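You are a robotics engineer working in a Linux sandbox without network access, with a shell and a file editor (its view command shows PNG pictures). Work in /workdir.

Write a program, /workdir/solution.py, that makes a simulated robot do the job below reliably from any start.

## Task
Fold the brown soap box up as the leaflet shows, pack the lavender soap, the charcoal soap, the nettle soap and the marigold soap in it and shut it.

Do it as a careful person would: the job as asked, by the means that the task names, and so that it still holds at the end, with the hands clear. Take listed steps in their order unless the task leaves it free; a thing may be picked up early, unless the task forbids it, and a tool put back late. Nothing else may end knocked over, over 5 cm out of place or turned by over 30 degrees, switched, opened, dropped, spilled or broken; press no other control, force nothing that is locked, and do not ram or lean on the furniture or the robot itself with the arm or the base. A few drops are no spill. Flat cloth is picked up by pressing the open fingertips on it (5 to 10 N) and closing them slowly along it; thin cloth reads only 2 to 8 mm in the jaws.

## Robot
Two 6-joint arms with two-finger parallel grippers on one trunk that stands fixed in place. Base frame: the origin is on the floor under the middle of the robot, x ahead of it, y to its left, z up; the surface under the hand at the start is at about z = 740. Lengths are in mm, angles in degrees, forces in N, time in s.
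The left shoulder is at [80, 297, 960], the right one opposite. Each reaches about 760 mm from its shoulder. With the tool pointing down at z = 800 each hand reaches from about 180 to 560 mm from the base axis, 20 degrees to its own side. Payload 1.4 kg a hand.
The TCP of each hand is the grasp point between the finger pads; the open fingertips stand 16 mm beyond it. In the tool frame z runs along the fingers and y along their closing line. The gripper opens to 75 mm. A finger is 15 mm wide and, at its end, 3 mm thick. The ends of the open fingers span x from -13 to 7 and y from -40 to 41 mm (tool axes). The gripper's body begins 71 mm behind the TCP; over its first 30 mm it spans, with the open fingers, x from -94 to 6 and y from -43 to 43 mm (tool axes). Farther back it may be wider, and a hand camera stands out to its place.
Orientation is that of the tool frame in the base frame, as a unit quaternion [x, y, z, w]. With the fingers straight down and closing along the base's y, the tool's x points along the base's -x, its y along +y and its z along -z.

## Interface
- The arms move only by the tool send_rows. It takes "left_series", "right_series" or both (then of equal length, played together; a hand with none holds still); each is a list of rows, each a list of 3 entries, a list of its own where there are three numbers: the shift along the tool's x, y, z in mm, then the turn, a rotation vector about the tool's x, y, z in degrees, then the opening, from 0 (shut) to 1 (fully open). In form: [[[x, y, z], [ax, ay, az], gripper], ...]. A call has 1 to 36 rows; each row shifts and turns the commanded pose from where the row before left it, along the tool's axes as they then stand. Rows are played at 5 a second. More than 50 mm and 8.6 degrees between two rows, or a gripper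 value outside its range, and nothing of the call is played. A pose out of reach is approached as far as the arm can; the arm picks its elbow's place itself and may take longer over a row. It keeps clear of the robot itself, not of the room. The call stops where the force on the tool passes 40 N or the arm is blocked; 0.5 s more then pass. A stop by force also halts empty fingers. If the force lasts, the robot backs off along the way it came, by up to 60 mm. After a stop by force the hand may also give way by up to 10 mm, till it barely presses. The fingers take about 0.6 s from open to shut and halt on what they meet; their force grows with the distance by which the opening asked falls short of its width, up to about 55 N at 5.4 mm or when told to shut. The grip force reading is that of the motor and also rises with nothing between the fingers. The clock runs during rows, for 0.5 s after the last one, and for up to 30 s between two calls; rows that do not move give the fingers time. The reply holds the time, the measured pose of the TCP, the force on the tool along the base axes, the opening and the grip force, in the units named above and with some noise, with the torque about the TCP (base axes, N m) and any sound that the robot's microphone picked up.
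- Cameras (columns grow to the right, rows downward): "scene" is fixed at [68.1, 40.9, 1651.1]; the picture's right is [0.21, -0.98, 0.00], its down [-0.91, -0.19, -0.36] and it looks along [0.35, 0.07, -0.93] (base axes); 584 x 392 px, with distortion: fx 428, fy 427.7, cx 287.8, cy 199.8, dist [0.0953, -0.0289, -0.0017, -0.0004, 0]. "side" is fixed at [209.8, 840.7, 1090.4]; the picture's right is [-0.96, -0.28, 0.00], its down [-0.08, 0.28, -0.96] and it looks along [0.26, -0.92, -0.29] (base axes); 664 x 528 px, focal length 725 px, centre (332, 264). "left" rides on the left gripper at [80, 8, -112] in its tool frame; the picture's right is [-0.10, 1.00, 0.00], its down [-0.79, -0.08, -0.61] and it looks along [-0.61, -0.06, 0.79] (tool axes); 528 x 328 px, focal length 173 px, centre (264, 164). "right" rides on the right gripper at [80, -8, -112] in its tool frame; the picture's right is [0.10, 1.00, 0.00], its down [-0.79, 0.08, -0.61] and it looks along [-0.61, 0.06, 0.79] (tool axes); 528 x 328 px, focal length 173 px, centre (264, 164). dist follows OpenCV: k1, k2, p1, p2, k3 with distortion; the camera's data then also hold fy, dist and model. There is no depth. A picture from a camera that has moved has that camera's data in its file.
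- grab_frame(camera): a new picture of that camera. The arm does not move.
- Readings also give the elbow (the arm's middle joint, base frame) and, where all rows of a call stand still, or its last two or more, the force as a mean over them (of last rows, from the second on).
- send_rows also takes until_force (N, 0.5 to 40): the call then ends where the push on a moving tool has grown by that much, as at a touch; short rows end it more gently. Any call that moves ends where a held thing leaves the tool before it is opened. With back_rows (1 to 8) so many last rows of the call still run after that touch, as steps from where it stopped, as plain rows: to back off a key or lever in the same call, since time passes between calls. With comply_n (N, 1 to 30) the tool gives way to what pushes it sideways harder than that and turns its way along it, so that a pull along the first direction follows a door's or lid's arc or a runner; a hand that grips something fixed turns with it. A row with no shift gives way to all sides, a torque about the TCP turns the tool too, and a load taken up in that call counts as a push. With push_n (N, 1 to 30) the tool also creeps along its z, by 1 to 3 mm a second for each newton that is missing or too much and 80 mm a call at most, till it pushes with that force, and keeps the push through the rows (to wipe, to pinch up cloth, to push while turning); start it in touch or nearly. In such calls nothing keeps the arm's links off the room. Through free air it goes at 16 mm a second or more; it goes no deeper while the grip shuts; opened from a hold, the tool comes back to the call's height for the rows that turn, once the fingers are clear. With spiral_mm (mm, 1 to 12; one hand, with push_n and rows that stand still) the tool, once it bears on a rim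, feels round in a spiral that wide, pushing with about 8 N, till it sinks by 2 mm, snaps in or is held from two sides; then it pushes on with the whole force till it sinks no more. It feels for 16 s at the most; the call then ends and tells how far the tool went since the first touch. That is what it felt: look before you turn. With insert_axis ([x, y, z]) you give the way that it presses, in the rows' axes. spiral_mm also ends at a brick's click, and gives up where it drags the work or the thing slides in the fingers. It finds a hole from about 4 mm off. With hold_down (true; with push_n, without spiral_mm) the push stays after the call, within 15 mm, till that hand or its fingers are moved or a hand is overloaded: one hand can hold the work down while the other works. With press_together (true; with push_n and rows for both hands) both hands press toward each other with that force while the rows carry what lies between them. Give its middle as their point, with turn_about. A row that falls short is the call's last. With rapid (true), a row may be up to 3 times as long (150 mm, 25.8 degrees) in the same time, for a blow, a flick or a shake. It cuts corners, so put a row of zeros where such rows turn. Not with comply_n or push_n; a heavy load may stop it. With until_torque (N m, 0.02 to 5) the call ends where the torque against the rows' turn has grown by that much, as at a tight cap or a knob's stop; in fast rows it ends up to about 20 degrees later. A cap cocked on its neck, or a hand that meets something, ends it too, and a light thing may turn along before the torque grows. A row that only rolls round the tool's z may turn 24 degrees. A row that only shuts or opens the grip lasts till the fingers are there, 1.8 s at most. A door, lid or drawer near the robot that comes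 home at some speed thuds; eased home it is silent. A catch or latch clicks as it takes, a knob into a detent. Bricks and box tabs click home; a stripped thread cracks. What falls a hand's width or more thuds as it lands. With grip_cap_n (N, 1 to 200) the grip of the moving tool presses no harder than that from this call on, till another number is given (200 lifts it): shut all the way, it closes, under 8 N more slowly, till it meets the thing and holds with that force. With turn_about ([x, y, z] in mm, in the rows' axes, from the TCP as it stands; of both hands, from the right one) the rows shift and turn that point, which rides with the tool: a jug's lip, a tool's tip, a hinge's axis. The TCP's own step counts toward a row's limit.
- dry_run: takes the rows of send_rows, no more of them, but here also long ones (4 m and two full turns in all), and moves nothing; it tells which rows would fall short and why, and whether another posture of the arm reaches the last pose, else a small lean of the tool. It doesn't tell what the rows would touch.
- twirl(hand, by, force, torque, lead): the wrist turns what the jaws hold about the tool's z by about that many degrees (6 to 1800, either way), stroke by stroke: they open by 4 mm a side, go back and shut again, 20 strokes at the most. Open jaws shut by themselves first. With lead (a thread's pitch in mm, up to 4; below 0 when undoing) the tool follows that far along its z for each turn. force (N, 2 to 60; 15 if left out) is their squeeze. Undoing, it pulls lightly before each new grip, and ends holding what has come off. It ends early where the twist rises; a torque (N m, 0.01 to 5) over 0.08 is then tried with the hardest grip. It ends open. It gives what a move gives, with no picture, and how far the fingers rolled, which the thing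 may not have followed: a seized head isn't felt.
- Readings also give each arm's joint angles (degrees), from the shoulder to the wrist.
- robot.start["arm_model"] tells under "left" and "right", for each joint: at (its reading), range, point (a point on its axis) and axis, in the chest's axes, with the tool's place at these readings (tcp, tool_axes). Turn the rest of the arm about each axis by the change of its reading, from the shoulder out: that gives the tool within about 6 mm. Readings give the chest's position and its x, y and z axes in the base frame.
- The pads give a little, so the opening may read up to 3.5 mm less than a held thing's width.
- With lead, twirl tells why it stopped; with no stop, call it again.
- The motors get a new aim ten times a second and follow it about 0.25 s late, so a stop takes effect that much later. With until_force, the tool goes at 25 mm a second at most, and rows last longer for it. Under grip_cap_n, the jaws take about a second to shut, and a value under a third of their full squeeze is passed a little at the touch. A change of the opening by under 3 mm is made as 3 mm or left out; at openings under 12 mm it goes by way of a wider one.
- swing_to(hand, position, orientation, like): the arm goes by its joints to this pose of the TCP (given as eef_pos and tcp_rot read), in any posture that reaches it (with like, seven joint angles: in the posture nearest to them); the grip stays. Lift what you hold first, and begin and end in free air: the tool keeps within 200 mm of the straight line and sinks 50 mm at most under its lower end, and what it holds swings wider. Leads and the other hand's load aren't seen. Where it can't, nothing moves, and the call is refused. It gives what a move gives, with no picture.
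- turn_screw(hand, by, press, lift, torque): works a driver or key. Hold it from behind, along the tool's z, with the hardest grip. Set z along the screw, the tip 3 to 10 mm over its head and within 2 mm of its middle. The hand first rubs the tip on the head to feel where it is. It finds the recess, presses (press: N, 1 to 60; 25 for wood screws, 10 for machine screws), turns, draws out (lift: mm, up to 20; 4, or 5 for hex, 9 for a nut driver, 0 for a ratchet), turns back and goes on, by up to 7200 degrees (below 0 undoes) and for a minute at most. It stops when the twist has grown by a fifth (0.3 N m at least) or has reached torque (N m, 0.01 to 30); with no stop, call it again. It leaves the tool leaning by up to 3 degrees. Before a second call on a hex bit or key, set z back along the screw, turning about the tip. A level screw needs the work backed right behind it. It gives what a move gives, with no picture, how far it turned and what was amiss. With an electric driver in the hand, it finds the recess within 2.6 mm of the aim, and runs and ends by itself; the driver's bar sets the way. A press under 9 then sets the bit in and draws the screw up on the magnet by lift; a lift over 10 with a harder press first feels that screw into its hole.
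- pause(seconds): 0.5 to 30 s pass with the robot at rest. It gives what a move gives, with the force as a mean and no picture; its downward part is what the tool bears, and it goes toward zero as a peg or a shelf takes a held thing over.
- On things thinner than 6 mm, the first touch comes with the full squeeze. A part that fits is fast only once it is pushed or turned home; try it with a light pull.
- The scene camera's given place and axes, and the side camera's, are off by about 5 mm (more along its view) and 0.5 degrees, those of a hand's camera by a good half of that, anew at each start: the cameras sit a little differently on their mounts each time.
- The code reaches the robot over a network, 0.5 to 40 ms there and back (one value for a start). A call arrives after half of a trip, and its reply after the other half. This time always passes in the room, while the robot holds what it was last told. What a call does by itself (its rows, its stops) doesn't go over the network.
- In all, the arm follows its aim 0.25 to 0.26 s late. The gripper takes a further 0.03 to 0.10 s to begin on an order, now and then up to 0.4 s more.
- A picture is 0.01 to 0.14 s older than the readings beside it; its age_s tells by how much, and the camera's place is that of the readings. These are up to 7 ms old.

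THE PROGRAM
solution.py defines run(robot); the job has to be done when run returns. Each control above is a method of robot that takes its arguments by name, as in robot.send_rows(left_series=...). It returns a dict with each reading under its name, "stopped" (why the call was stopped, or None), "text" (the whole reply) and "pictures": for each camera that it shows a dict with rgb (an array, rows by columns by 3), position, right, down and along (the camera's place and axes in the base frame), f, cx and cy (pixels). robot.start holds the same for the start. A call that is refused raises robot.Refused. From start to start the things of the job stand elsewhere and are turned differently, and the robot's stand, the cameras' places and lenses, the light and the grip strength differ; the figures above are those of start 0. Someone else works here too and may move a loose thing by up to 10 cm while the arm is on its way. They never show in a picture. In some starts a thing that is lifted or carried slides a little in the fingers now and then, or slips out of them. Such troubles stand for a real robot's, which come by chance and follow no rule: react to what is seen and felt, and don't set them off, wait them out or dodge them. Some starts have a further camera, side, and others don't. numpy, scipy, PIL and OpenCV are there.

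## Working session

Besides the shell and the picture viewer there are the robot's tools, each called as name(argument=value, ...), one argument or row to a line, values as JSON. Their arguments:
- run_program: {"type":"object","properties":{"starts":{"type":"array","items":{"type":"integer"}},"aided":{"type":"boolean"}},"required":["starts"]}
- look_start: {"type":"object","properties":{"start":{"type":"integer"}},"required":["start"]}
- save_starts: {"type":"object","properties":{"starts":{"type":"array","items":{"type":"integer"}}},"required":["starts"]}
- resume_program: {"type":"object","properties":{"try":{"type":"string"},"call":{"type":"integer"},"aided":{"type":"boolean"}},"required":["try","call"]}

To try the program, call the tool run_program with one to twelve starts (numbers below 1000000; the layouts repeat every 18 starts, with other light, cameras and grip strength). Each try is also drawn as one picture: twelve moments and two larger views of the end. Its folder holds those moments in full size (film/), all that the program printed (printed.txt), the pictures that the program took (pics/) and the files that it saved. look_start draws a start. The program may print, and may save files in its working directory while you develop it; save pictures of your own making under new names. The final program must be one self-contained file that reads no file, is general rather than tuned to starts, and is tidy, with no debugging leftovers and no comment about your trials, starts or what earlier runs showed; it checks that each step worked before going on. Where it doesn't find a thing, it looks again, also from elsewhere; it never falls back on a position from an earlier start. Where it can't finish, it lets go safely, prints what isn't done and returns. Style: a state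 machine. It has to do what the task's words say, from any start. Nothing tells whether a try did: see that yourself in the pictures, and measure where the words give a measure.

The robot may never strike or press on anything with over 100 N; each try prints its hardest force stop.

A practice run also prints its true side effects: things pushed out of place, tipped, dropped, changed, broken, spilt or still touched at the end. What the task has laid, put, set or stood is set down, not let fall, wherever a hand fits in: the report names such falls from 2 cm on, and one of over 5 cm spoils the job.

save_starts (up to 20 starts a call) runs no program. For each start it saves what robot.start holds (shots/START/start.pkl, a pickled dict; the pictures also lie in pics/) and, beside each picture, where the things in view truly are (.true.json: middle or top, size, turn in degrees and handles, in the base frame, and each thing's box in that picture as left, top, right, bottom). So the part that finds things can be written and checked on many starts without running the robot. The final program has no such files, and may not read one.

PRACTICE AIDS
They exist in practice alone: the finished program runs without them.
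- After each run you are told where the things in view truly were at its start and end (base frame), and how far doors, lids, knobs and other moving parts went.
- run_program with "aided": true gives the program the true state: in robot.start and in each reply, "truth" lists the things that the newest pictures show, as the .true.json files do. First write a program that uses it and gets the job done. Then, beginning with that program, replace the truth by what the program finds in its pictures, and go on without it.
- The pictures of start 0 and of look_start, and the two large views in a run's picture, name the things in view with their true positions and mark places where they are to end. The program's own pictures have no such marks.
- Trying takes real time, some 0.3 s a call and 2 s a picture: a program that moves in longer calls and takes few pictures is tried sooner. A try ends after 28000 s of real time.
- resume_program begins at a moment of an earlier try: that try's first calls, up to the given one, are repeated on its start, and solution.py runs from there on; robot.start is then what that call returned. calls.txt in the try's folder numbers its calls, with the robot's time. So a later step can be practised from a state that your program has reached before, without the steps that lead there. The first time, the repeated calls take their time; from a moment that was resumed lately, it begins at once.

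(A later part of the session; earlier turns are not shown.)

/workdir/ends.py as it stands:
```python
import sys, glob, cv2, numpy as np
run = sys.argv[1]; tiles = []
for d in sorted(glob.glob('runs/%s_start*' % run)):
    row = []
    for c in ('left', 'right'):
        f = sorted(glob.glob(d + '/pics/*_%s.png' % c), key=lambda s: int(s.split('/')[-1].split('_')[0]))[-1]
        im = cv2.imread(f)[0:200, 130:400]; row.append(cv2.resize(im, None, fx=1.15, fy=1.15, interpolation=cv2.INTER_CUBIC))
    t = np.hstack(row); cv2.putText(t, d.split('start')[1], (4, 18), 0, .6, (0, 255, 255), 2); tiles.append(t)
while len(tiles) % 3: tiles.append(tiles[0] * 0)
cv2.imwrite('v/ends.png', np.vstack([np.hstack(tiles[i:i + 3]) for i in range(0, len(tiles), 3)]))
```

run_program(
  starts=[156,157,158,159,160,161,162,163,164,165,166,167],
)

```text
start 156: the program ran to its end; ended at 1120 s after 727 calls; force stops 0; side effects: none; picture: runs/124_start156/film.png
truly, at the start (base frame, mm): brown soap box middle [403.0, 58.0, 741.0], turned -128.0 degrees; lavender soap middle [346.0, 275.0, 752.0], turned -130.0 degrees; brown soap box inside top [404.0, 57.0, 743.0], turned -128.0 degrees; charcoal soap middle [451.0, 238.0, 752.0], turned 179.0 degrees; nettle soap middle [301.0, -172.0, 752.0], turned -5.0 degrees; marigold soap middle [476.0, -278.0, 752.0], turned -13.0 degrees; brown soap box left front ear middle [397.0, 204.0, 741.0], turned to 0.0 degrees (shut 90.0, open 0.0); brown soap box inner wall middle [293.0, 144.0, 741.0], turned to 0.0 degrees (shut 90.0, open 0.0); brown soap box wall top middle [311.0, 130.0, 741.0], turned to 0.0 degrees (shut 90.0, open 0.0); brown soap box front wall middle [329.0, 116.0, 741.0], turned to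 -0.0 degrees (shut 90.0, open 0.0); brown soap box left side middle [472.0, 146.0, 741.0], turned to 0.0 degrees (shut 90.0, open 0.0); brown soap box right side middle [334.0, -29.0, 741.0], turned to 0.0 degrees (shut 90.0, open 0.0); brown soap box right back ear middle [407.0, -86.0, 741.0], turned to 0.0 degrees (shut 90.0, open 0.0); gift crate middle [408.0, 450.0, 756.0], turned -90.0 degrees; brown soap box right front ear middle [260.0, 30.0, 741.0], turned to 0.0 degrees (shut 90.0, open 0.0); brown soap box right lid wing middle [485.0, -136.0, 741.0], turned to 0.0 degrees (shut 90.0, open 0.0)
truly, at the end (base frame, mm): brown soap box middle [363.0, 20.0, 741.0], turned -90.0 degrees; lavender soap middle [393.0, 64.0, 755.0], turned 90.0 degrees; brown soap box inside top [365.0, 20.0, 743.0], turned -90.0 degrees; charcoal soap middle [334.0, 63.0, 755.0], turned 90.0 degrees; nettle soap middle [395.0, -23.0, 755.0], turned 90.0 degrees; marigold soap middle [333.0, -18.0, 755.0], turned 96.0 degrees; gift crate middle [408.0, 450.0, 756.0], turned -90.0 degrees; brown soap box left side middle [363.0, 112.0, 761.0], turned to 89.9 degrees (shut 90.0, open 0.0); brown soap box left lid wing middle [367.0, 108.0, 763.0], turned to 87.2 degrees (shut 90.0, open 0.0); brown soap box left front ear middle [292.0, 87.0, 761.0], turned to 89.5 degrees (shut 90.0, open 0.0); brown soap box right side middle [363.0, -71.0, 761.0], turned to 90.0 degrees (shut 90.0, open 0.0); brown soap box right lid wing middle [367.0, -68.0, 763.0], turned to 87.2 degrees (shut 90.0, open 0.0); brown soap box right front ear middle [292.0, -47.0, 761.0], turned to 89.5 degrees (shut 90.0, open 0.0); brown soap box left back ear middle [434.0, 89.0, 761.0], turned to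 89.4 degrees (shut 90.0, open 0.0); brown soap box wall top middle [292.0, 20.0, 781.0], turned to 88.6 degrees (shut 90.0, open 0.0); brown soap box inner wall middle [296.0, 20.0, 762.0], turned to 90.4 degrees (shut 90.0, open 0.0)
truly, parts that move: brown soap box left front ear turns from 90 (shut) to 0 (open) degrees: 0 at the start, -78.9 to 161.4 on the way, 89.5 at the end; brown soap box inner wall turns from 90 (shut) to 0 (open) degrees: 0 at the start, -1.3 to 120 on the way, 90.4 at the end; brown soap box wall top turns from 90 (shut) to 0 (open) degrees: 0 at the start, -0.2 to 98.3 on the way, 88.6 at the end; brown soap box front wall turns from 90 (shut) to 0 (open) degrees: -0 at the start, -0 to 91.1 on the way, 89.2 at the end; brown soap box left side turns from 90 (shut) to 0 (open) degrees: 0 at the start, -0.1 to 161.1 on the way, 89.9 at the end; brown soap box right side turns from 90 (shut) to 0 (open) degrees: 0 at the start, -0.1 to 161.3 on the way, 90 at the end; brown soap box right back ear turns from 90 (shut) to 0 (open) degrees: 0 at the start, -78.9 to 172 on the way, 89.4 at the end; brown soap box right front ear turns from 90 (shut) to 0 (open) degrees: 0 at the start, -78.9 to 159.6 on the way, 89.5 at the end
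The box is folded, packed and shut.

start 157: the program ran to its end; ended at 1072 s after 684 calls; force stops 0; side effects: none; picture: runs/124_start157/film.png
truly, at the start (base frame, mm): brown soap box middle [420.0, 43.0, 741.0], turned -100.0 degrees; lavender soap middle [356.0, 259.0, 752.0], turned -73.0 degrees; brown soap box inside top [422.0, 43.0, 743.0], turned -100.0 degrees; charcoal soap middle [474.0, 243.0, 752.0], turned 45.0 degrees; nettle soap middle [628.0, -188.0, 752.0], turned 109.0 degrees; marigold soap middle [489.0, -209.0, 752.0], turned -65.0 degrees; brown soap box right front ear middle [307.0, -50.0, 741.0], turned to 0.0 degrees (shut 90.0, open 0.0); gift crate middle [458.0, 450.0, 756.0], turned -90.0 degrees; brown soap box inner wall middle [283.0, 67.0, 741.0], turned to -0.0 degrees (shut 90.0, open 0.0); brown soap box wall top middle [305.0, 63.0, 741.0], turned to -0.0 degrees (shut 90.0, open 0.0); brown soap box right side middle [401.0, -67.0, 741.0], turned to 0.0 degrees (shut 90.0, open 0.0); brown soap box front wall middle [328.0, 59.0, 741.0], turned to -0.0 degrees (shut 90.0, open 0.0); brown soap box right back ear middle [493.0, -82.0, 741.0], turned to 0.0 degrees (shut 90.0, open 0.0); brown soap box left front ear middle [346.0, 168.0, 741.0], turned to 0.0 degrees (shut 90.0, open 0.0); brown soap box back wall middle [512.0, 27.0, 741.0], turned to -0.0 degrees (shut 90.0, open 0.0); brown soap box left side middle [439.0, 152.0, 741.0], turned to 0.0 degrees (shut 90.0, open 0.0)
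truly, at the end (base frame, mm): brown soap box middle [359.0, 37.0, 741.0], turned -90.0 degrees; lavender soap middle [394.0, 81.0, 755.0], turned -90.0 degrees; brown soap box inside top [360.0, 37.0, 743.0], turned -90.0 degrees; charcoal soap middle [333.0, 81.0, 755.0], turned -91.0 degrees; nettle soap middle [394.0, -6.0, 755.0], turned -91.0 degrees; marigold soap middle [336.0, -7.0, 755.0], turned 91.0 degrees; gift crate middle [458.0, 450.0, 756.0], turned -90.0 degrees; brown soap box left side middle [359.0, 129.0, 761.0], turned to 89.9 degrees (shut 90.0, open 0.0); brown soap box left lid wing middle [364.0, 125.0, 766.0], turned to 87.1 degrees (shut 90.0, open 0.0); brown soap box left front ear middle [288.0, 105.0, 761.0], turned to 89.5 degrees (shut 90.0, open 0.0); brown soap box left back ear middle [430.0, 106.0, 761.0], turned to 89.3 degrees (shut 90.0, open 0.0); brown soap box right side middle [358.0, -54.0, 761.0], turned to 90.0 degrees (shut 90.0, open 0.0); brown soap box right lid wing middle [362.0, -51.0, 766.0], turned to 87.2 degrees (shut 90.0, open 0.0); brown soap box wall top middle [288.0, 38.0, 781.0], turned to 87.5 degrees (shut 90.0, open 0.0); brown soap box right front ear middle [287.0, -30.0, 761.0], turned to 89.5 degrees (shut 90.0, open 0.0); brown soap box lid flap middle [296.0, 38.0, 766.0], turned to 86.5 degrees (shut 90.0, open 0.0)
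truly, parts that move: brown soap box right front ear turns from 90 (shut) to 0 (open) degrees: 0 at the start, -78.8 to 160.3 on the way, 89.5 at the end; brown soap box inner wall turns from 90 (shut) to 0 (open) degrees: -0 at the start, -1.5 to 119.7 on the way, 91.5 at the end; brown soap box wall top turns from 90 (shut) to 0 (open) degrees: -0 at the start, -0 to 98.4 on the way, 87.5 at the end; brown soap box right side turns from 90 (shut) to 0 (open) degrees: 0 at the start, 0 to 161.4 on the way, 90 at the end; brown soap box front wall turns from 90 (shut) to 0 (open) degrees: -0 at the start, -0 to 91.1 on the way, 89.2 at the end; brown soap box right back ear turns from 90 (shut) to 0 (open) degrees: 0 at the start, -78.9 to 172 on the way, 89.3 at the end; brown soap box left front ear turns from 90 (shut) to 0 (open) degrees: 0 at the start, -74.5 to 158.9 on the way, 89.5 at the end; brown soap box back wall turns from 90 (shut) to 0 (open) degrees: -0 at the start, -0.1 to 89.2 on the way, 86.9 at the end
Trouble in clearing: the charcoal soap is not in the fingers
The box is folded, packed and shut.

start 158: the program ran to its end; ended at 1074 s after 699 calls; force stops 0; side effects: none; picture: runs/124_start158/film.png
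truly, at the start (base frame, mm): brown soap box middle [372.0, -44.0, 741.0], turned -82.0 degrees; lavender soap middle [393.0, 221.0, 752.0], turned -177.0 degrees; brown soap box inside top [374.0, -44.0, 743.0], turned -82.0 degrees; charcoal soap middle [570.0, 206.0, 752.0], turned -120.0 degrees; nettle soap middle [306.0, -292.0, 752.0], turned 117.0 degrees; marigold soap middle [553.0, -248.0, 752.0], turned -21.0 degrees; brown soap box right side middle [387.0, -154.0, 741.0], turned to 0.0 degrees (shut 90.0, open 0.0); brown soap box right front ear middle [293.0, -166.0, 741.0], turned to 0.0 degrees (shut 90.0, open 0.0); brown soap box right back ear middle [479.0, -141.0, 741.0], turned to 0.0 degrees (shut 90.0, open 0.0); brown soap box front wall middle [279.0, -56.0, 741.0], turned to -0.0 degrees (shut 90.0, open 0.0); brown soap box wall top middle [256.0, -60.0, 741.0], turned to -0.0 degrees (shut 90.0, open 0.0); brown soap box inner wall middle [234.0, -63.0, 741.0], turned to -0.0 degrees (shut 90.0, open 0.0); gift crate middle [408.0, 400.0, 756.0], turned -90.0 degrees; brown soap box back wall middle [465.0, -31.0, 741.0], turned to -0.0 degrees (shut 90.0, open 0.0); brown soap box right lid wing middle [569.0, -119.0, 741.0], turned to 0.0 degrees (shut 90.0, open 0.0); brown soap box left side middle [357.0, 66.0, 741.0], turned to 0.0 degrees (shut 90.0, open 0.0)
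truly, at the end (base frame, mm): brown soap box middle [355.0, -19.0, 741.0], turned -89.0 degrees; lavender soap middle [390.0, 22.0, 755.0], turned 91.0 degrees; brown soap box inside top [356.0, -19.0, 743.0], turned -89.0 degrees; charcoal soap middle [331.0, 21.0, 755.0], turned -88.0 degrees; nettle soap middle [390.0, -66.0, 755.0], turned -89.0 degrees; marigold soap middle [330.0, -65.0, 755.0], turned 91.0 degrees; gift crate middle [408.0, 400.0, 756.0], turned -90.0 degrees; brown soap box right side middle [356.0, -111.0, 761.0], turned to 89.4 degrees (shut 90.0, open 0.0); brown soap box right lid wing middle [360.0, -107.0, 764.0], turned to 87.0 degrees (shut 90.0, open 0.0); brown soap box right front ear middle [285.0, -88.0, 761.0], turned to 89.5 degrees (shut 90.0, open 0.0); brown soap box left side middle [354.0, 72.0, 761.0], turned to 89.8 degrees (shut 90.0, open 0.0); brown soap box left lid wing middle [358.0, 68.0, 764.0], turned to 87.1 degrees (shut 90.0, open 0.0); brown soap box left front ear middle [283.0, 47.0, 761.0], turned to 89.5 degrees (shut 90.0, open 0.0); brown soap box right back ear middle [427.0, -88.0, 761.0], turned to 89.4 degrees (shut 90.0, open 0.0); brown soap box wall top middle [284.0, -20.0, 781.0], turned to 86.6 degrees (shut 90.0, open 0.0); brown soap box left back ear middle [425.0, 51.0, 761.0], turned to 89.4 degrees (shut 90.0, open 0.0)
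truly, parts that move: brown soap box right side turns from 90 (shut) to 0 (open) degrees: 0 at the start, 0 to 152 on the way, 89.4 at the end; brown soap box right front ear turns from 90 (shut) to 0 (open) degrees: 0 at the start, -45.8 to 162 on the way, 89.5 at the end; brown soap box right back ear turns from 90 (shut) to 0 (open) degrees: 0 at the start, -45.7 to 172 on the way, 89.4 at the end; brown soap box front wall turns from 90 (shut) to 0 (open) degrees: -0 at the start, -0 to 90.8 on the way, 89.2 at the end; brown soap box wall top turns from 90 (shut) to 0 (open) degrees: -0 at the start, -0 to 99.3 on the way, 86.6 at the end; brown soap box inner wall turns from 90 (shut) to 0 (open) degrees: -0 at the start, -4.4 to 115.4 on the way, 92.4 at the end; brown soap box back wall turns from 90 (shut) to 0 (open) degrees: -0 at the start, -0 to 90.4 on the way, 85.9 at the end; brown soap box right lid wing turns from 90 (shut) to 0 (open) degrees: 0 at the start, -0.1 to 112.7 on the way, 87 at the end
The box is folded, packed and shut.

start 159: the program ran to its end; ended at 1182 s after 756 calls; force stops 0; side effects: none; picture: runs/124_start159/film.png
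truly, at the start (base frame, mm): brown soap box middle [414.0, -55.0, 741.0], turned -92.0 degrees; lavender soap middle [320.0, 169.0, 752.0], turned -5.0 degrees; brown soap box inside top [415.0, -55.0, 743.0], turned -92.0 degrees; charcoal soap middle [465.0, 249.0, 752.0], turned -178.0 degrees; nettle soap middle [301.0, -337.0, 752.0], turned 161.0 degrees; marigold soap middle [539.0, -235.0, 752.0], turned -103.0 degrees; brown soap box left front ear middle [323.0, 59.0, 741.0], turned to 0.0 degrees (shut 90.0, open 0.0); brown soap box right front ear middle [315.0, -163.0, 741.0], turned to 0.0 degrees (shut 90.0, open 0.0); brown soap box left side middle [418.0, 56.0, 741.0], turned to 0.0 degrees (shut 90.0, open 0.0); brown soap box wall top middle [297.0, -51.0, 741.0], turned to 0.0 degrees (shut 90.0, open 0.0); brown soap box front wall middle [320.0, -52.0, 741.0], turned to -0.0 degrees (shut 90.0, open 0.0); brown soap box inner wall middle [275.0, -50.0, 741.0], turned to 0.0 degrees (shut 90.0, open 0.0); brown soap box right side middle [410.0, -166.0, 741.0], turned to 0.0 degrees (shut 90.0, open 0.0); brown soap box left back ear middle [510.0, 53.0, 741.0], turned to 0.0 degrees (shut 90.0, open 0.0); brown soap box right back ear middle [503.0, -169.0, 741.0], turned to 0.0 degrees (shut 90.0, open 0.0); brown soap box back wall middle [507.0, -58.0, 741.0], turned to -0.0 degrees (shut 90.0, open 0.0)
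truly, at the end (base frame, mm): brown soap box middle [343.0, -14.0, 741.0], turned -89.0 degrees; lavender soap middle [379.0, 30.0, 755.0], turned -89.0 degrees; brown soap box inside top [344.0, -14.0, 743.0], turned -89.0 degrees; charcoal soap middle [318.0, 27.0, 755.0], turned 90.0 degrees; nettle soap middle [375.0, -57.0, 755.0], turned -89.0 degrees; marigold soap middle [313.0, -58.0, 755.0], turned -89.0 degrees; gift crate middle [408.0, 400.0, 756.0], turned -90.0 degrees; brown soap box right side middle [344.0, -105.0, 761.0], turned to 89.9 degrees (shut 90.0, open 0.0); brown soap box right lid wing middle [349.0, -101.0, 766.0], turned to 87.1 degrees (shut 90.0, open 0.0); brown soap box right front ear middle [273.0, -82.0, 761.0], turned to 89.5 degrees (shut 90.0, open 0.0); brown soap box left side middle [341.0, 78.0, 761.0], turned to 89.9 degrees (shut 90.0, open 0.0); brown soap box left lid wing middle [346.0, 74.0, 766.0], turned to 87.1 degrees (shut 90.0, open 0.0); brown soap box left front ear middle [271.0, 52.0, 761.0], turned to 89.5 degrees (shut 90.0, open 0.0); brown soap box right back ear middle [415.0, -82.0, 761.0], turned to 89.3 degrees (shut 90.0, open 0.0); brown soap box left back ear middle [413.0, 56.0, 761.0], turned to 89.3 degrees (shut 90.0, open 0.0); brown soap box wall top middle [272.0, -15.0, 781.0], turned to 87.8 degrees (shut 90.0, open 0.0)
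truly, parts that move: brown soap box left front ear turns from 90 (shut) to 0 (open) degrees: 0 at the start, -78.9 to 161.2 on the way, 89.5 at the end; brown soap box right front ear turns from 90 (shut) to 0 (open) degrees: 0 at the start, -48.5 to 162.5 on the way, 89.5 at the end; brown soap box left side turns from 90 (shut) to 0 (open) degrees: 0 at the start, 0 to 161.3 on the way, 89.9 at the end; brown soap box wall top turns from 90 (shut) to 0 (open) degrees: 0 at the start, -0.7 to 98.4 on the way, 87.8 at the end; brown soap box front wall turns from 90 (shut) to 0 (open) degrees: -0 at the start, -0.1 to 91.1 on the way, 89.2 at the end; brown soap box inner wall turns from 90 (shut) to 0 (open) degrees: 0 at the start, -0.7 to 119.6 on the way, 91.1 at the end; brown soap box right side turns from 90 (shut) to 0 (open) degrees: 0 at the start, 0 to 153 on the way, 89.9 at the end; brown soap box left back ear turns from 90 (shut) to 0 (open) degrees: 0 at the start, -78.9 to 172.1 on the way, 89.3 at the end
Trouble in packing: a finger landed on the marigold soap
Trouble in packing: stopped in row 1 (right hand): the held thing left the tool; the commanded pose is now the measured one
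The box is folded, packed and shut.

start 160: the program ran to its end; ended at 1524 s after 959 calls; force stops 1, the hardest at 40 N; side effects: none; picture: runs/124_start160/film.png
truly, at the start (base frame, mm): brown soap box middle [312.0, -43.0, 741.0], turned -79.0 degrees; lavender soap middle [293.0, 192.0, 752.0], turned -60.0 degrees; brown soap box inside top [313.0, -43.0, 743.0], turned -79.0 degrees; charcoal soap middle [437.0, 135.0, 752.0], turned -161.0 degrees; nettle soap middle [385.0, -369.0, 752.0], turned 152.0 degrees; marigold soap middle [402.0, -275.0, 752.0], turned 67.0 degrees; brown soap box left side middle [291.0, 66.0, 741.0], turned to 0.0 degrees (shut 90.0, open 0.0); brown soap box right side middle [332.0, -152.0, 741.0], turned to 0.0 degrees (shut 90.0, open 0.0); brown soap box left front ear middle [197.0, 48.0, 741.0], turned to 0.0 degrees (shut 90.0, open 0.0); brown soap box right back ear middle [424.0, -135.0, 741.0], turned to 0.0 degrees (shut 90.0, open 0.0); brown soap box right front ear middle [239.0, -170.0, 741.0], turned to 0.0 degrees (shut 90.0, open 0.0); brown soap box left back ear middle [382.0, 83.0, 741.0], turned to 0.0 degrees (shut 90.0, open 0.0); brown soap box front wall middle [219.0, -61.0, 741.0], turned to -0.0 degrees (shut 90.0, open 0.0); brown soap box wall top middle [197.0, -65.0, 741.0], turned to 0.0 degrees (shut 90.0, open 0.0); brown soap box back wall middle [404.0, -26.0, 741.0], turned to -0.0 degrees (shut 90.0, open 0.0); brown soap box inner wall middle [175.0, -69.0, 741.0], turned to 0.0 degrees (shut 90.0, open 0.0)
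truly, at the end (base frame, mm): brown soap box middle [347.0, 0.0, 741.0], turned -90.0 degrees; lavender soap middle [383.0, 45.0, 755.0], turned -90.0 degrees; brown soap box inside top [349.0, 0.0, 743.0], turned -90.0 degrees; charcoal soap middle [322.0, 43.0, 755.0], turned 90.0 degrees; nettle soap middle [383.0, -46.0, 755.0], turned -90.0 degrees; marigold soap middle [324.0, -45.0, 755.0], turned 90.0 degrees; gift crate middle [308.0, 350.0, 756.0], turned -90.0 degrees; brown soap box right side middle [346.0, -92.0, 761.0], turned to 89.9 degrees (shut 90.0, open 0.0); brown soap box left side middle [348.0, 92.0, 761.0], turned to 89.9 degrees (shut 90.0, open 0.0); brown soap box right lid wing middle [351.0, -88.0, 765.0], turned to 87.2 degrees (shut 90.0, open 0.0); brown soap box left lid wing middle [352.0, 88.0, 765.0], turned to 87.2 degrees (shut 90.0, open 0.0); brown soap box left front ear middle [277.0, 68.0, 761.0], turned to 89.5 degrees (shut 90.0, open 0.0); brown soap box right front ear middle [276.0, -67.0, 761.0], turned to 89.5 degrees (shut 90.0, open 0.0); brown soap box right back ear middle [417.0, -70.0, 761.0], turned to 89.3 degrees (shut 90.0, open 0.0); brown soap box left back ear middle [419.0, 69.0, 761.0], turned to 89.3 degrees (shut 90.0, open 0.0); brown soap box wall top middle [276.0, 1.0, 781.0], turned to 88.0 degrees (shut 90.0, open 0.0)
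truly, parts that move: brown soap box left side turns from 90 (shut) to 0 (open) degrees: 0 at the start, 0 to 161.1 on the way, 89.9 at the end; brown soap box right side turns from 90 (shut) to 0 (open) degrees: 0 at the start, 0 to 160.2 on the way, 89.9 at the end; brown soap box left front ear turns from 90 (shut) to 0 (open) degrees: 0 at the start, -78.8 to 161.2 on the way, 89.5 at the end; brown soap box right back ear turns from 90 (shut) to 0 (open) degrees: 0 at the start, -74.2 to 172 on the way, 89.3 at the end; brown soap box right front ear turns from 90 (shut) to 0 (open) degrees: 0 at the start, -74.2 to 163.5 on the way, 89.5 at the end; brown soap box left back ear turns from 90 (shut) to 0 (open) degrees: 0 at the start, -78.9 to 172.1 on the way, 89.3 at the end; brown soap box front wall turns from 90 (shut) to 0 (open) degrees: -0 at the start, -0 to 91.1 on the way, 89.2 at the end; brown soap box wall top turns from 90 (shut) to 0 (open) degrees: 0 at the start, 0 to 98.6 on the way, 88 at the end
Trouble in raising sides: stopped in row 6 (left hand): the force on the tool passed its limit at 40 N
The box is folded, packed and shut.

start 161: the program ran to its end; ended at 1129 s after 716 calls; force stops 0; side effects: none; picture: runs/124_start161/film.png
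truly, at the start (base frame, mm): brown soap box middle [475.0, -24.0, 741.0], turned -86.0 degrees; lavender soap middle [366.0, 171.0, 752.0], turned 121.0 degrees; brown soap box inside top [477.0, -24.0, 743.0], turned -86.0 degrees; charcoal soap middle [590.0, 177.0, 752.0], turned 156.0 degrees; nettle soap middle [520.0, -225.0, 752.0], turned 0.0 degrees; marigold soap middle [517.0, -344.0, 752.0], turned 93.0 degrees; brown soap box right front ear middle [388.0, -142.0, 741.0], turned to 0.0 degrees (shut 90.0, open 0.0); brown soap box inner wall middle [337.0, -34.0, 741.0], turned to 0.0 degrees (shut 90.0, open 0.0); brown soap box wall top middle [359.0, -32.0, 741.0], turned to 0.0 degrees (shut 90.0, open 0.0); brown soap box front wall middle [382.0, -31.0, 741.0], turned to -0.0 degrees (shut 90.0, open 0.0); brown soap box right side middle [483.0, -135.0, 741.0], turned to 0.0 degrees (shut 90.0, open 0.0); brown soap box left front ear middle [373.0, 80.0, 741.0], turned to 0.0 degrees (shut 90.0, open 0.0); gift crate middle [458.0, 400.0, 756.0], turned -90.0 degrees; brown soap box left side middle [467.0, 87.0, 741.0], turned to 0.0 degrees (shut 90.0, open 0.0); brown soap box right back ear middle [576.0, -128.0, 741.0], turned to 0.0 degrees (shut 90.0, open 0.0); brown soap box back wall middle [569.0, -18.0, 741.0], turned to -0.0 degrees (shut 90.0, open 0.0)
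truly, at the end (base frame, mm): brown soap box middle [340.0, 15.0, 741.0], turned -90.0 degrees; lavender soap middle [367.0, 55.0, 755.0], turned 95.0 degrees; brown soap box inside top [342.0, 15.0, 743.0], turned -90.0 degrees; charcoal soap middle [315.0, 53.0, 755.0], turned 89.0 degrees; nettle soap middle [362.0, -31.0, 755.0], turned 85.0 degrees; marigold soap middle [313.0, -32.0, 755.0], turned -90.0 degrees; gift crate middle [458.0, 400.0, 756.0], turned -90.0 degrees; brown soap box left side middle [341.0, 106.0, 761.0], turned to 89.9 degrees (shut 90.0, open 0.0); brown soap box left lid wing middle [344.0, 102.0, 767.0], turned to 87.1 degrees (shut 90.0, open 0.0); brown soap box left front ear middle [270.0, 82.0, 761.0], turned to 89.5 degrees (shut 90.0, open 0.0); brown soap box right side middle [340.0, -77.0, 761.0], turned to 89.6 degrees (shut 90.0, open 0.0); brown soap box right lid wing middle [343.0, -73.0, 767.0], turned to 87.0 degrees (shut 90.0, open 0.0); brown soap box left back ear middle [411.0, 83.0, 761.0], turned to 89.4 degrees (shut 90.0, open 0.0); brown soap box right front ear middle [269.0, -52.0, 761.0], turned to 89.5 degrees (shut 90.0, open 0.0); brown soap box right back ear middle [411.0, -55.0, 761.0], turned to 89.3 degrees (shut 90.0, open 0.0); brown soap box wall top middle [269.0, 15.0, 781.0], turned to 88.5 degrees (shut 90.0, open 0.0)
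truly, parts that move: brown soap box right front ear turns from 90 (shut) to 0 (open) degrees: 0 at the start, -78.1 to 160.5 on the way, 89.5 at the end; brown soap box inner wall turns from 90 (shut) to 0 (open) degrees: 0 at the start, -1.2 to 120.2 on the way, 90.5 at the end; brown soap box wall top turns from 90 (shut) to 0 (open) degrees: 0 at the start, 0 to 98.6 on the way, 88.5 at the end; brown soap box front wall turns from 90 (shut) to 0 (open) degrees: -0 at the start, -0 to 91.1 on the way, 89.2 at the end; brown soap box right side turns from 90 (shut) to 0 (open) degrees: 0 at the start, 0 to 160.8 on the way, 89.6 at the end; brown soap box left front ear turns from 90 (shut) to 0 (open) degrees: 0 at the start, -78.9 to 159.5 on the way, 89.5 at the end; brown soap box left side turns from 90 (shut) to 0 (open) degrees: 0 at the start, 0 to 161.2 on the way, 89.9 at the end; brown soap box right back ear turns from 90 (shut) to 0 (open) degrees: 0 at the start, -78.1 to 172 on the way, 89.3 at the end
Trouble in lowering lid: no card between the fingers
The box is folded, packed and shut.

start 162: the program ran to its end; ended at 1031 s after 650 calls; force stops 0; side effects: none; picture: runs/124_start162/film.png
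truly, at the start (base frame, mm): brown soap box middle [325.0, 96.0, 741.0], turned -82.0 degrees; lavender soap middle [343.0, 277.0, 752.0], turned 17.0 degrees; brown soap box inside top [326.0, 96.0, 743.0], turned -82.0 degrees; charcoal soap middle [444.0, 305.0, 752.0], turned -85.0 degrees; nettle soap middle [276.0, -133.0, 752.0], turned -134.0 degrees; marigold soap middle [426.0, -130.0, 752.0], turned 116.0 degrees; brown soap box left side middle [308.0, 206.0, 741.0], turned to 0.0 degrees (shut 90.0, open 0.0); brown soap box right side middle [341.0, -14.0, 741.0], turned to 0.0 degrees (shut 90.0, open 0.0); brown soap box left back ear middle [400.0, 219.0, 741.0], turned to 0.0 degrees (shut 90.0, open 0.0); brown soap box right front ear middle [247.0, -28.0, 741.0], turned to 0.0 degrees (shut 90.0, open 0.0); brown soap box left front ear middle [214.0, 192.0, 741.0], turned to 0.0 degrees (shut 90.0, open 0.0); brown soap box right back ear middle [433.0, 0.0, 741.0], turned to 0.0 degrees (shut 90.0, open 0.0); brown soap box back wall middle [417.0, 110.0, 741.0], turned to -0.0 degrees (shut 90.0, open 0.0); brown soap box front wall middle [232.0, 82.0, 741.0], turned to -0.0 degrees (shut 90.0, open 0.0); brown soap box left lid wing middle [493.0, 224.0, 741.0], turned to 0.0 degrees (shut 90.0, open 0.0); brown soap box wall top middle [209.0, 79.0, 741.0], turned to 0.0 degrees (shut 90.0, open 0.0)
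truly, at the end (base frame, mm): brown soap box middle [351.0, 63.0, 741.0], turned -90.0 degrees; lavender soap middle [387.0, 107.0, 755.0], turned -89.0 degrees; brown soap box inside top [353.0, 63.0, 743.0], turned -90.0 degrees; charcoal soap middle [327.0, 105.0, 755.0], turned -90.0 degrees; nettle soap middle [386.0, 21.0, 755.0], turned -91.0 degrees; marigold soap middle [327.0, 21.0, 755.0], turned -90.0 degrees; brown soap box left lid wing middle [355.0, 151.0, 771.0], turned to 87.1 degrees (shut 90.0, open 0.0); brown soap box left side middle [351.0, 155.0, 761.0], turned to 89.9 degrees (shut 90.0, open 0.0); gift crate middle [308.0, 500.0, 756.0], turned -90.0 degrees; brown soap box left front ear middle [280.0, 131.0, 761.0], turned to 89.5 degrees (shut 90.0, open 0.0); brown soap box left back ear middle [422.0, 132.0, 761.0], turned to 89.2 degrees (shut 90.0, open 0.0); brown soap box wall top middle [280.0, 63.0, 781.0], turned to 86.4 degrees (shut 90.0, open 0.0); brown soap box lid flap middle [288.0, 63.0, 775.0], turned to 88.2 degrees (shut 90.0, open 0.0); brown soap box lid middle [358.0, 63.0, 785.0], turned to 89.7 degrees (shut 90.0, open 0.0); brown soap box inner wall middle [284.0, 63.0, 762.0], turned to 92.5 degrees (shut 90.0, open 0.0); brown soap box front wall middle [277.0, 63.0, 761.0], turned to 89.2 degrees (shut 90.0, open 0.0)
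truly, parts that move: brown soap box left side turns from 90 (shut) to 0 (open) degrees: 0 at the start, 0 to 161.4 on the way, 89.9 at the end; brown soap box right side turns from 90 (shut) to 0 (open) degrees: 0 at the start, 0 to 161.3 on the way, 90.1 at the end; brown soap box left back ear turns from 90 (shut) to 0 (open) degrees: 0 at the start, -78.9 to 172.1 on the way, 89.2 at the end; brown soap box right front ear turns from 90 (shut) to 0 (open) degrees: 0 at the start, -78.9 to 160.5 on the way, 89.5 at the end; brown soap box left front ear turns from 90 (shut) to 0 (open) degrees: 0 at the start, -78.9 to 158.5 on the way, 89.5 at the end; brown soap box right back ear turns from 90 (shut) to 0 (open) degrees: 0 at the start, -78.9 to 172.1 on the way, 89.2 at the end; brown soap box back wall turns from 90 (shut) to 0 (open) degrees: -0 at the start, -0.5 to 88.8 on the way, 85.9 at the end; brown soap box front wall turns from 90 (shut) to 0 (open) degrees: -0 at the start, -0 to 91.1 on the way, 89.2 at the end
The box is folded, packed and shut.

start 163: the program ran to its end; ended at 1095 s after 693 calls; force stops 1, the hardest at 40 N; side effects: none; picture: runs/124_start163/film.png
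truly, at the start (base frame, mm): brown soap box middle [369.0, 81.0, 741.0], turned -100.0 degrees; lavender soap middle [448.0, 278.0, 752.0], turned -114.0 degrees; brown soap box inside top [370.0, 80.0, 743.0], turned -100.0 degrees; charcoal soap middle [551.0, 318.0, 752.0], turned -154.0 degrees; nettle soap middle [460.0, -136.0, 752.0], turned -81.0 degrees; marigold soap middle [356.0, -223.0, 752.0], turned 64.0 degrees; brown soap box right side middle [350.0, -29.0, 741.0], turned to 0.0 degrees (shut 90.0, open 0.0); brown soap box right front ear middle [256.0, -13.0, 741.0], turned to 0.0 degrees (shut 90.0, open 0.0); brown soap box right back ear middle [442.0, -44.0, 741.0], turned to 0.0 degrees (shut 90.0, open 0.0); gift crate middle [408.0, 500.0, 756.0], turned -90.0 degrees; brown soap box front wall middle [276.0, 96.0, 741.0], turned to -0.0 degrees (shut 90.0, open 0.0); brown soap box wall top middle [253.0, 100.0, 741.0], turned to -0.0 degrees (shut 90.0, open 0.0); brown soap box back wall middle [461.0, 65.0, 741.0], turned to -0.0 degrees (shut 90.0, open 0.0); brown soap box right lid wing middle [534.0, -50.0, 741.0], turned to 0.0 degrees (shut 90.0, open 0.0); brown soap box inner wall middle [231.0, 104.0, 741.0], turned to -0.0 degrees (shut 90.0, open 0.0); brown soap box lid middle [548.0, 50.0, 741.0], turned to 0.0 degrees (shut 90.0, open 0.0)
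truly, at the end (base frame, mm): brown soap box middle [349.0, 56.0, 741.0], turned -89.0 degrees; lavender soap middle [386.0, 100.0, 755.0], turned 91.0 degrees; brown soap box inside top [351.0, 56.0, 743.0], turned -89.0 degrees; charcoal soap middle [322.0, 98.0, 755.0], turned 90.0 degrees; nettle soap middle [386.0, 11.0, 755.0], turned 91.0 degrees; marigold soap middle [329.0, 14.0, 755.0], turned 89.0 degrees; brown soap box left side middle [348.0, 147.0, 761.0], turned to 89.9 degrees (shut 90.0, open 0.0); brown soap box left lid wing middle [353.0, 144.0, 763.0], turned to 87.2 degrees (shut 90.0, open 0.0); gift crate middle [408.0, 500.0, 756.0], turned -90.0 degrees; brown soap box left front ear middle [277.0, 123.0, 761.0], turned to 89.5 degrees (shut 90.0, open 0.0); brown soap box left back ear middle [419.0, 126.0, 761.0], turned to 89.3 degrees (shut 90.0, open 0.0); brown soap box wall top middle [278.0, 55.0, 781.0], turned to 86.7 degrees (shut 90.0, open 0.0); brown soap box lid middle [356.0, 56.0, 778.0], turned to 95.4 degrees (shut 90.0, open 0.0); brown soap box inner wall middle [282.0, 55.0, 762.0], turned to 92.3 degrees (shut 90.0, open 0.0); brown soap box front wall middle [275.0, 55.0, 761.0], turned to 89.2 degrees (shut 90.0, open 0.0); brown soap box lid flap middle [286.0, 55.0, 760.0], turned to 83.9 degrees (shut 90.0, open 0.0)
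truly, parts that move: brown soap box right side turns from 90 (shut) to 0 (open) degrees: 0 at the start, 0 to 161.3 on the way, 90 at the end; brown soap box right front ear turns from 90 (shut) to 0 (open) degrees: 0 at the start, -78.9 to 160.1 on the way, 89.5 at the end; brown soap box right back ear turns from 90 (shut) to 0 (open) degrees: 0 at the start, -78.9 to 172 on the way, 89.3 at the end; brown soap box front wall turns from 90 (shut) to 0 (open) degrees: -0 at the start, -0 to 91.2 on the way, 89.2 at the end; brown soap box wall top turns from 90 (shut) to 0 (open) degrees: -0 at the start, -0.3 to 97.9 on the way, 86.7 at the end; brown soap box back wall turns from 90 (shut) to 0 (open) degrees: -0 at the start, -0 to 86.1 on the way, 86.1 at the end; brown soap box right lid wing turns from 90 (shut) to 0 (open) degrees: 0 at the start, -1 to 111.6 on the way, 87.2 at the end; brown soap box inner wall turns from 90 (shut) to 0 (open) degrees: -0 at the start, -2.2 to 120.1 on the way, 92.3 at the end
Trouble in raising sides: stopped in row 5 (right hand): the force on the tool passed its limit at 40 N
The box is folded, packed and shut.

start 164: the program ran to its end; ended at 1049 s after 702 calls; force stops 0; side effects: none; picture: runs/124_start164/film.png
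truly, at the start (base frame, mm): brown soap box middle [318.0, -109.0, 741.0], turned -71.0 degrees; lavender soap middle [290.0, 72.0, 752.0], turned -9.0 degrees; brown soap box inside top [319.0, -108.0, 743.0], turned -71.0 degrees; charcoal soap middle [511.0, 98.0, 752.0], turned 145.0 degrees; nettle soap middle [332.0, -307.0, 752.0], turned 0.0 degrees; marigold soap middle [507.0, -338.0, 752.0], turned -117.0 degrees; brown soap box left side middle [282.0, -3.0, 741.0], turned to 0.0 degrees (shut 90.0, open 0.0); brown soap box right side middle [353.0, -214.0, 741.0], turned to 0.0 degrees (shut 90.0, open 0.0); brown soap box right front ear middle [263.0, -244.0, 741.0], turned to 0.0 degrees (shut 90.0, open 0.0); brown soap box left back ear middle [370.0, 26.0, 741.0], turned to 0.0 degrees (shut 90.0, open 0.0); brown soap box left front ear middle [192.0, -34.0, 742.0], turned to -0.0 degrees (shut 90.0, open 0.0); brown soap box right back ear middle [441.0, -184.0, 741.0], turned to 0.0 degrees (shut 90.0, open 0.0); brown soap box front wall middle [229.0, -139.0, 741.0], turned to -0.0 degrees (shut 90.0, open 0.0); brown soap box wall top middle [207.0, -146.0, 741.0], turned to 0.0 degrees (shut 90.0, open 0.0); brown soap box inner wall middle [186.0, -153.0, 741.0], turned to 0.0 degrees (shut 90.0, open 0.0); brown soap box back wall middle [406.0, -79.0, 741.0], turned to 0.0 degrees (shut 90.0, open 0.0)
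truly, at the end (base frame, mm): brown soap box middle [351.0, -76.0, 741.0], turned -91.0 degrees; lavender soap middle [390.0, -35.0, 755.0], turned -92.0 degrees; brown soap box inside top [353.0, -76.0, 743.0], turned -91.0 degrees; charcoal soap middle [329.0, -34.0, 755.0], turned 88.0 degrees; nettle soap middle [384.0, -119.0, 755.0], turned 89.0 degrees; marigold soap middle [323.0, -120.0, 755.0], turned -92.0 degrees; gift crate middle [358.0, 300.0, 756.0], turned -90.0 degrees; brown soap box right side middle [350.0, -168.0, 761.0], turned to 90.0 degrees (shut 90.0, open 0.0); brown soap box right lid wing middle [354.0, -164.0, 766.0], turned to 87.2 degrees (shut 90.0, open 0.0); brown soap box right front ear middle [279.0, -142.0, 761.0], turned to 89.5 degrees (shut 90.0, open 0.0); brown soap box right back ear middle [421.0, -147.0, 761.0], turned to 89.3 degrees (shut 90.0, open 0.0); brown soap box wall top middle [280.0, -75.0, 781.0], turned to 87.1 degrees (shut 90.0, open 0.0); brown soap box lid middle [358.0, -77.0, 781.0], turned to 92.9 degrees (shut 90.0, open 0.0); brown soap box lid flap middle [289.0, -75.0, 766.0], turned to 86.3 degrees (shut 90.0, open 0.0); brown soap box inner wall middle [284.0, -75.0, 762.0], turned to 91.9 degrees (shut 90.0, open 0.0); brown soap box front wall middle [277.0, -75.0, 761.0], turned to 89.2 degrees (shut 90.0, open 0.0)
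truly, parts that move: brown soap box left side turns from 90 (shut) to 0 (open) degrees: 0 at the start, -0.1 to 161.2 on the way, 90.1 at the end; brown soap box right side turns from 90 (shut) to 0 (open) degrees: 0 at the start, -0.1 to 161.1 on the way, 90 at the end; brown soap box right front ear turns from 90 (shut) to 0 (open) degrees: 0 at the start, -78.9 to 158.4 on the way, 89.5 at the end; brown soap box left back ear turns from 90 (shut) to 0 (open) degrees: 0 at the start, -78.9 to 172.1 on the way, 89.3 at the end; brown soap box left front ear turns from 90 (shut) to 0 (open) degrees: -0 at the start, -78.9 to 161.4 on the way, 89.5 at the end; brown soap box right back ear turns from 90 (shut) to 0 (open) degrees: 0 at the start, -78.9 to 172 on the way, 89.3 at the end; brown soap box front wall turns from 90 (shut) to 0 (open) degrees: -0 at the start, -0 to 91.1 on the way, 89.2 at the end; brown soap box wall top turns from 90 (shut) to 0 (open) degrees: 0 at the start, 0 to 98.6 on the way, 87.1 at the end
The box is folded, packed and shut.

start 165: the program ran to its end; ended at 1071 s after 717 calls; force stops 0; side effects: none; picture: runs/124_start165/film.png
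truly, at the start (base frame, mm): brown soap box middle [341.0, -75.0, 741.0], turned -67.0 degrees; lavender soap middle [303.0, 152.0, 752.0], turned 151.0 degrees; brown soap box inside top [343.0, -74.0, 743.0], turned -67.0 degrees; charcoal soap middle [425.0, 133.0, 752.0], turned 111.0 degrees; nettle soap middle [539.0, -260.0, 752.0], turned -41.0 degrees; marigold soap middle [306.0, -329.0, 752.0], turned 45.0 degrees; brown soap box left side middle [299.0, 28.0, 741.0], turned to -0.0 degrees (shut 90.0, open 0.0); brown soap box left front ear middle [211.0, -9.0, 741.0], turned to 0.0 degrees (shut 90.0, open 0.0); brown soap box left back ear middle [385.0, 63.0, 741.0], turned to 0.0 degrees (shut 90.0, open 0.0); brown soap box front wall middle [255.0, -111.0, 741.0], turned to 0.0 degrees (shut 90.0, open 0.0); brown soap box wall top middle [234.0, -120.0, 741.0], turned to 0.0 degrees (shut 90.0, open 0.0); brown soap box inner wall middle [213.0, -128.0, 741.0], turned to 0.0 degrees (shut 90.0, open 0.0); brown soap box right front ear middle [296.0, -214.0, 741.0], turned to 0.0 degrees (shut 90.0, open 0.0); brown soap box back wall middle [428.0, -39.0, 741.0], turned to 0.0 degrees (shut 90.0, open 0.0); brown soap box right side middle [384.0, -178.0, 741.0], turned to 0.0 degrees (shut 90.0, open 0.0); brown soap box left lid wing middle [473.0, 90.0, 741.0], turned to 0.0 degrees (shut 90.0, open 0.0)
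truly, at the end (base frame, mm): brown soap box middle [353.0, -10.0, 741.0], turned -89.0 degrees; lavender soap middle [387.0, 31.0, 755.0], turned 93.0 degrees; brown soap box inside top [354.0, -10.0, 743.0], turned -89.0 degrees; charcoal soap middle [328.0, 33.0, 755.0], turned 90.0 degrees; nettle soap middle [388.0, -53.0, 755.0], turned 90.0 degrees; marigold soap middle [329.0, -53.0, 755.0], turned 91.0 degrees; gift crate middle [308.0, 350.0, 756.0], turned -90.0 degrees; brown soap box right side middle [354.0, -101.0, 761.0], turned to 90.1 degrees (shut 90.0, open 0.0); brown soap box right lid wing middle [359.0, -97.0, 763.0], turned to 87.2 degrees (shut 90.0, open 0.0); brown soap box right front ear middle [283.0, -78.0, 761.0], turned to 89.5 degrees (shut 90.0, open 0.0); brown soap box left side middle [351.0, 81.0, 761.0], turned to 90.5 degrees (shut 90.0, open 0.0); brown soap box left lid wing middle [356.0, 78.0, 763.0], turned to 87.2 degrees (shut 90.0, open 0.0); brown soap box left front ear middle [281.0, 56.0, 761.0], turned to 89.5 degrees (shut 90.0, open 0.0); brown soap box right back ear middle [425.0, -78.0, 761.0], turned to 89.4 degrees (shut 90.0, open 0.0); brown soap box left back ear middle [423.0, 60.0, 761.0], turned to 89.4 degrees (shut 90.0, open 0.0); brown soap box wall top middle [282.0, -11.0, 781.0], turned to 87.3 degrees (shut 90.0, open 0.0)
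truly, parts that move: brown soap box left side turns from 90 (shut) to 0 (open) degrees: -0 at the start, -0.1 to 161.4 on the way, 90.5 at the end; brown soap box left front ear turns from 90 (shut) to 0 (open) degrees: 0 at the start, -78.9 to 157.8 on the way, 89.5 at the end; brown soap box left back ear turns from 90 (shut) to 0 (open) degrees: 0 at the start, -78.9 to 172.1 on the way, 89.4 at the end; brown soap box front wall turns from 90 (shut) to 0 (open) degrees: 0 at the start, 0 to 91.5 on the way, 89.2 at the end; brown soap box wall top turns from 90 (shut) to 0 (open) degrees: 0 at the start, 0 to 101.1 on the way, 87.3 at the end; brown soap box inner wall turns from 90 (shut) to 0 (open) degrees: 0 at the start, -2.2 to 120.4 on the way, 91.6 at the end; brown soap box right front ear turns from 90 (shut) to 0 (open) degrees: 0 at the start, -78.9 to 154.9 on the way, 89.5 at the end; brown soap box back wall turns from 90 (shut) to 0 (open) degrees: 0 at the start, 0 to 90.6 on the way, 90.6 at the end
The box is folded, packed and shut.

start 166: the program ran to its end; ended at 1121 s after 749 calls; force stops 0; side effects: none; picture: runs/124_start166/film.png
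truly, at the start (base frame, mm): brown soap box middle [309.0, -66.0, 741.0], turned -86.0 degrees; lavender soap middle [281.0, 218.0, 752.0], turned 128.0 degrees; brown soap box inside top [311.0, -66.0, 743.0], turned -86.0 degrees; charcoal soap middle [523.0, 231.0, 752.0], turned 121.0 degrees; nettle soap middle [302.0, -234.0, 752.0], turned -14.0 degrees; marigold soap middle [414.0, -312.0, 752.0], turned 98.0 degrees; brown soap box left side middle [301.0, 45.0, 741.0], turned to 0.0 degrees (shut 90.0, open 0.0); brown soap box right side middle [318.0, -177.0, 741.0], turned to 0.0 degrees (shut 90.0, open 0.0); brown soap box left back ear middle [394.0, 51.0, 741.0], turned to 0.0 degrees (shut 90.0, open 0.0); brown soap box right back ear middle [410.0, -170.0, 741.0], turned to 0.0 degrees (shut 90.0, open 0.0); brown soap box right front ear middle [223.0, -184.0, 741.0], turned to 0.0 degrees (shut 90.0, open 0.0); brown soap box left front ear middle [207.0, 37.0, 741.0], turned to 0.0 degrees (shut 90.0, open 0.0); brown soap box back wall middle [403.0, -59.0, 741.0], turned to -0.0 degrees (shut 90.0, open 0.0); brown soap box left lid wing middle [486.0, 49.0, 741.0], turned to 0.0 degrees (shut 90.0, open 0.0); brown soap box right lid wing middle [501.0, -154.0, 741.0], turned to 0.0 degrees (shut 90.0, open 0.0); brown soap box front wall middle [216.0, -73.0, 741.0], turned to -0.0 degrees (shut 90.0, open 0.0)
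truly, at the end (base frame, mm): brown soap box middle [353.0, 4.0, 741.0], turned -89.0 degrees; lavender soap middle [389.0, 46.0, 755.0], turned 92.0 degrees; brown soap box inside top [354.0, 4.0, 743.0], turned -89.0 degrees; charcoal soap middle [328.0, 46.0, 755.0], turned 92.0 degrees; nettle soap middle [389.0, -39.0, 755.0], turned 91.0 degrees; marigold soap middle [327.0, -45.0, 755.0], turned -89.0 degrees; gift crate middle [308.0, 400.0, 756.0], turned -90.0 degrees; brown soap box left side middle [351.0, 96.0, 761.0], turned to 89.9 degrees (shut 90.0, open 0.0); brown soap box left lid wing middle [356.0, 92.0, 766.0], turned to 87.1 degrees (shut 90.0, open 0.0); brown soap box right side middle [355.0, -88.0, 761.0], turned to 89.8 degrees (shut 90.0, open 0.0); brown soap box right lid wing middle [359.0, -84.0, 766.0], turned to 87.1 degrees (shut 90.0, open 0.0); brown soap box left front ear middle [280.0, 70.0, 761.0], turned to 89.5 degrees (shut 90.0, open 0.0); brown soap box right front ear middle [283.0, -65.0, 761.0], turned to 89.5 degrees (shut 90.0, open 0.0); brown soap box left back ear middle [422.0, 75.0, 761.0], turned to 89.3 degrees (shut 90.0, open 0.0); brown soap box right back ear middle [425.0, -64.0, 761.0], turned to 89.2 degrees (shut 90.0, open 0.0); brown soap box wall top middle [282.0, 3.0, 781.0], turned to 86.8 degrees (shut 90.0, open 0.0)
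truly, parts that move: brown soap box left side turns from 90 (shut) to 0 (open) degrees: 0 at the start, 0 to 161.3 on the way, 89.9 at the end; brown soap box right side turns from 90 (shut) to 0 (open) degrees: 0 at the start, 0 to 161.2 on the way, 89.8 at the end; brown soap box left back ear turns from 90 (shut) to 0 (open) degrees: 0 at the start, -78.9 to 172 on the way, 89.3 at the end; brown soap box right back ear turns from 90 (shut) to 0 (open) degrees: 0 at the start, -78.9 to 172.1 on the way, 89.2 at the end; brown soap box right front ear turns from 90 (shut) to 0 (open) degrees: 0 at the start, -78.8 to 164.4 on the way, 89.5 at the end; brown soap box left front ear turns from 90 (shut) to 0 (open) degrees: 0 at the start, -78.9 to 159.5 on the way, 89.5 at the end; brown soap box back wall turns from 90 (shut) to 0 (open) degrees: -0 at the start, -0.4 to 87.7 on the way, 86.7 at the end; brown soap box left lid wing turns from 90 (shut) to 0 (open) degrees: 0 at the start, -0.2 to 111.6 on the way, 87.1 at the end
The box is folded, packed and shut.

start 167: the program ran to its end; ended at 1065 s after 676 calls; force stops 0; side effects: none; picture: runs/124_start167/film.png
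truly, at the start (base frame, mm): brown soap box middle [433.0, -65.0, 741.0], turned -79.0 degrees; lavender soap middle [446.0, 182.0, 752.0], turned -111.0 degrees; brown soap box inside top [434.0, -65.0, 743.0], turned -79.0 degrees; charcoal soap middle [672.0, 162.0, 752.0], turned 88.0 degrees; nettle soap middle [460.0, -405.0, 752.0], turned 157.0 degrees; marigold soap middle [561.0, -290.0, 752.0], turned -128.0 degrees; brown soap box left front ear middle [318.0, 25.0, 741.0], turned to 0.0 degrees (shut 90.0, open 0.0); brown soap box left side middle [411.0, 44.0, 741.0], turned to 0.0 degrees (shut 90.0, open 0.0); brown soap box inner wall middle [296.0, -92.0, 741.0], turned to 0.0 degrees (shut 90.0, open 0.0); brown soap box wall top middle [318.0, -88.0, 741.0], turned to 0.0 degrees (shut 90.0, open 0.0); brown soap box front wall middle [341.0, -84.0, 741.0], turned to -0.0 degrees (shut 90.0, open 0.0); brown soap box right front ear middle [361.0, -193.0, 741.0], turned to 0.0 degrees (shut 90.0, open 0.0); brown soap box right side middle [454.0, -174.0, 741.0], turned to 0.0 degrees (shut 90.0, open 0.0); brown soap box left back ear middle [502.0, 61.0, 741.0], turned to 0.0 degrees (shut 90.0, open 0.0); brown soap box back wall middle [525.0, -47.0, 741.0], turned to -0.0 degrees (shut 90.0, open 0.0); brown soap box right back ear middle [545.0, -156.0, 741.0], turned to 0.0 degrees (shut 90.0, open 0.0)
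truly, at the end (base frame, mm): brown soap box middle [348.0, -8.0, 741.0], turned -90.0 degrees; lavender soap middle [384.0, 34.0, 755.0], turned 90.0 degrees; brown soap box inside top [350.0, -8.0, 743.0], turned -90.0 degrees; charcoal soap middle [324.0, 33.0, 755.0], turned -90.0 degrees; nettle soap middle [382.0, -51.0, 755.0], turned -90.0 degrees; marigold soap middle [321.0, -54.0, 755.0], turned -90.0 degrees; gift crate middle [458.0, 350.0, 756.0], turned -90.0 degrees; brown soap box right side middle [348.0, -100.0, 761.0], turned to 89.9 degrees (shut 90.0, open 0.0); brown soap box right lid wing middle [353.0, -96.0, 765.0], turned to 87.1 degrees (shut 90.0, open 0.0); brown soap box right front ear middle [277.0, -76.0, 761.0], turned to 89.5 degrees (shut 90.0, open 0.0); brown soap box left side middle [348.0, 83.0, 761.0], turned to 90.0 degrees (shut 90.0, open 0.0); brown soap box left lid wing middle [353.0, 79.0, 765.0], turned to 87.2 degrees (shut 90.0, open 0.0); brown soap box left front ear middle [277.0, 59.0, 761.0], turned to 89.5 degrees (shut 90.0, open 0.0); brown soap box right back ear middle [419.0, -78.0, 761.0], turned to 89.3 degrees (shut 90.0, open 0.0); brown soap box left back ear middle [419.0, 61.0, 761.0], turned to 89.3 degrees (shut 90.0, open 0.0); brown soap box wall top middle [277.0, -8.0, 781.0], turned to 85.9 degrees (shut 90.0, open 0.0)
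truly, parts that move: brown soap box left front ear turns from 90 (shut) to 0 (open) degrees: 0 at the start, -78.9 to 160.4 on the way, 89.5 at the end; brown soap box left side turns from 90 (shut) to 0 (open) degrees: 0 at the start, 0 to 161.3 on the way, 90 at the end; brown soap box inner wall turns from 90 (shut) to 0 (open) degrees: 0 at the start, -0.2 to 120.1 on the way, 93 at the end; brown soap box wall top turns from 90 (shut) to 0 (open) degrees: 0 at the start, 0 to 98.6 on the way, 85.9 at the end; brown soap box front wall turns from 90 (shut) to 0 (open) degrees: -0 at the start, -0 to 91.2 on the way, 89.2 at the end; brown soap box right front ear turns from 90 (shut) to 0 (open) degrees: 0 at the start, -76.9 to 157.9 on the way, 89.5 at the end; brown soap box right side turns from 90 (shut) to 0 (open) degrees: 0 at the start, 0 to 160.7 on the way, 89.9 at the end; brown soap box left back ear turns from 90 (shut) to 0 (open) degrees: 0 at the start, -78.9 to 172 on the way, 89.3 at the end
The box is folded, packed and shut.
```

```bash
cd /workdir; python3 ends.py 124; ls runs/124_start162/film runs/124_start162/pics | tail -32
```

```text
601_scene.json
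601_scene.png
619_left.json
619_left.png
620_right.json
620_right.png
622_scene.json
622_scene.png
640_left.json
640_left.png
641_right.json
641_right.png
643_scene.json
643_scene.png
644_scene.json
644_scene.png
654_left.json
654_left.png
655_right.json
655_right.png
657_scene.json
657_scene.png
658_scene.json
658_scene.png
688_left.json
688_left.png
689_right.json
689_right.png
691_scene.json
691_scene.png
692_scene.json
692_scene.png
```

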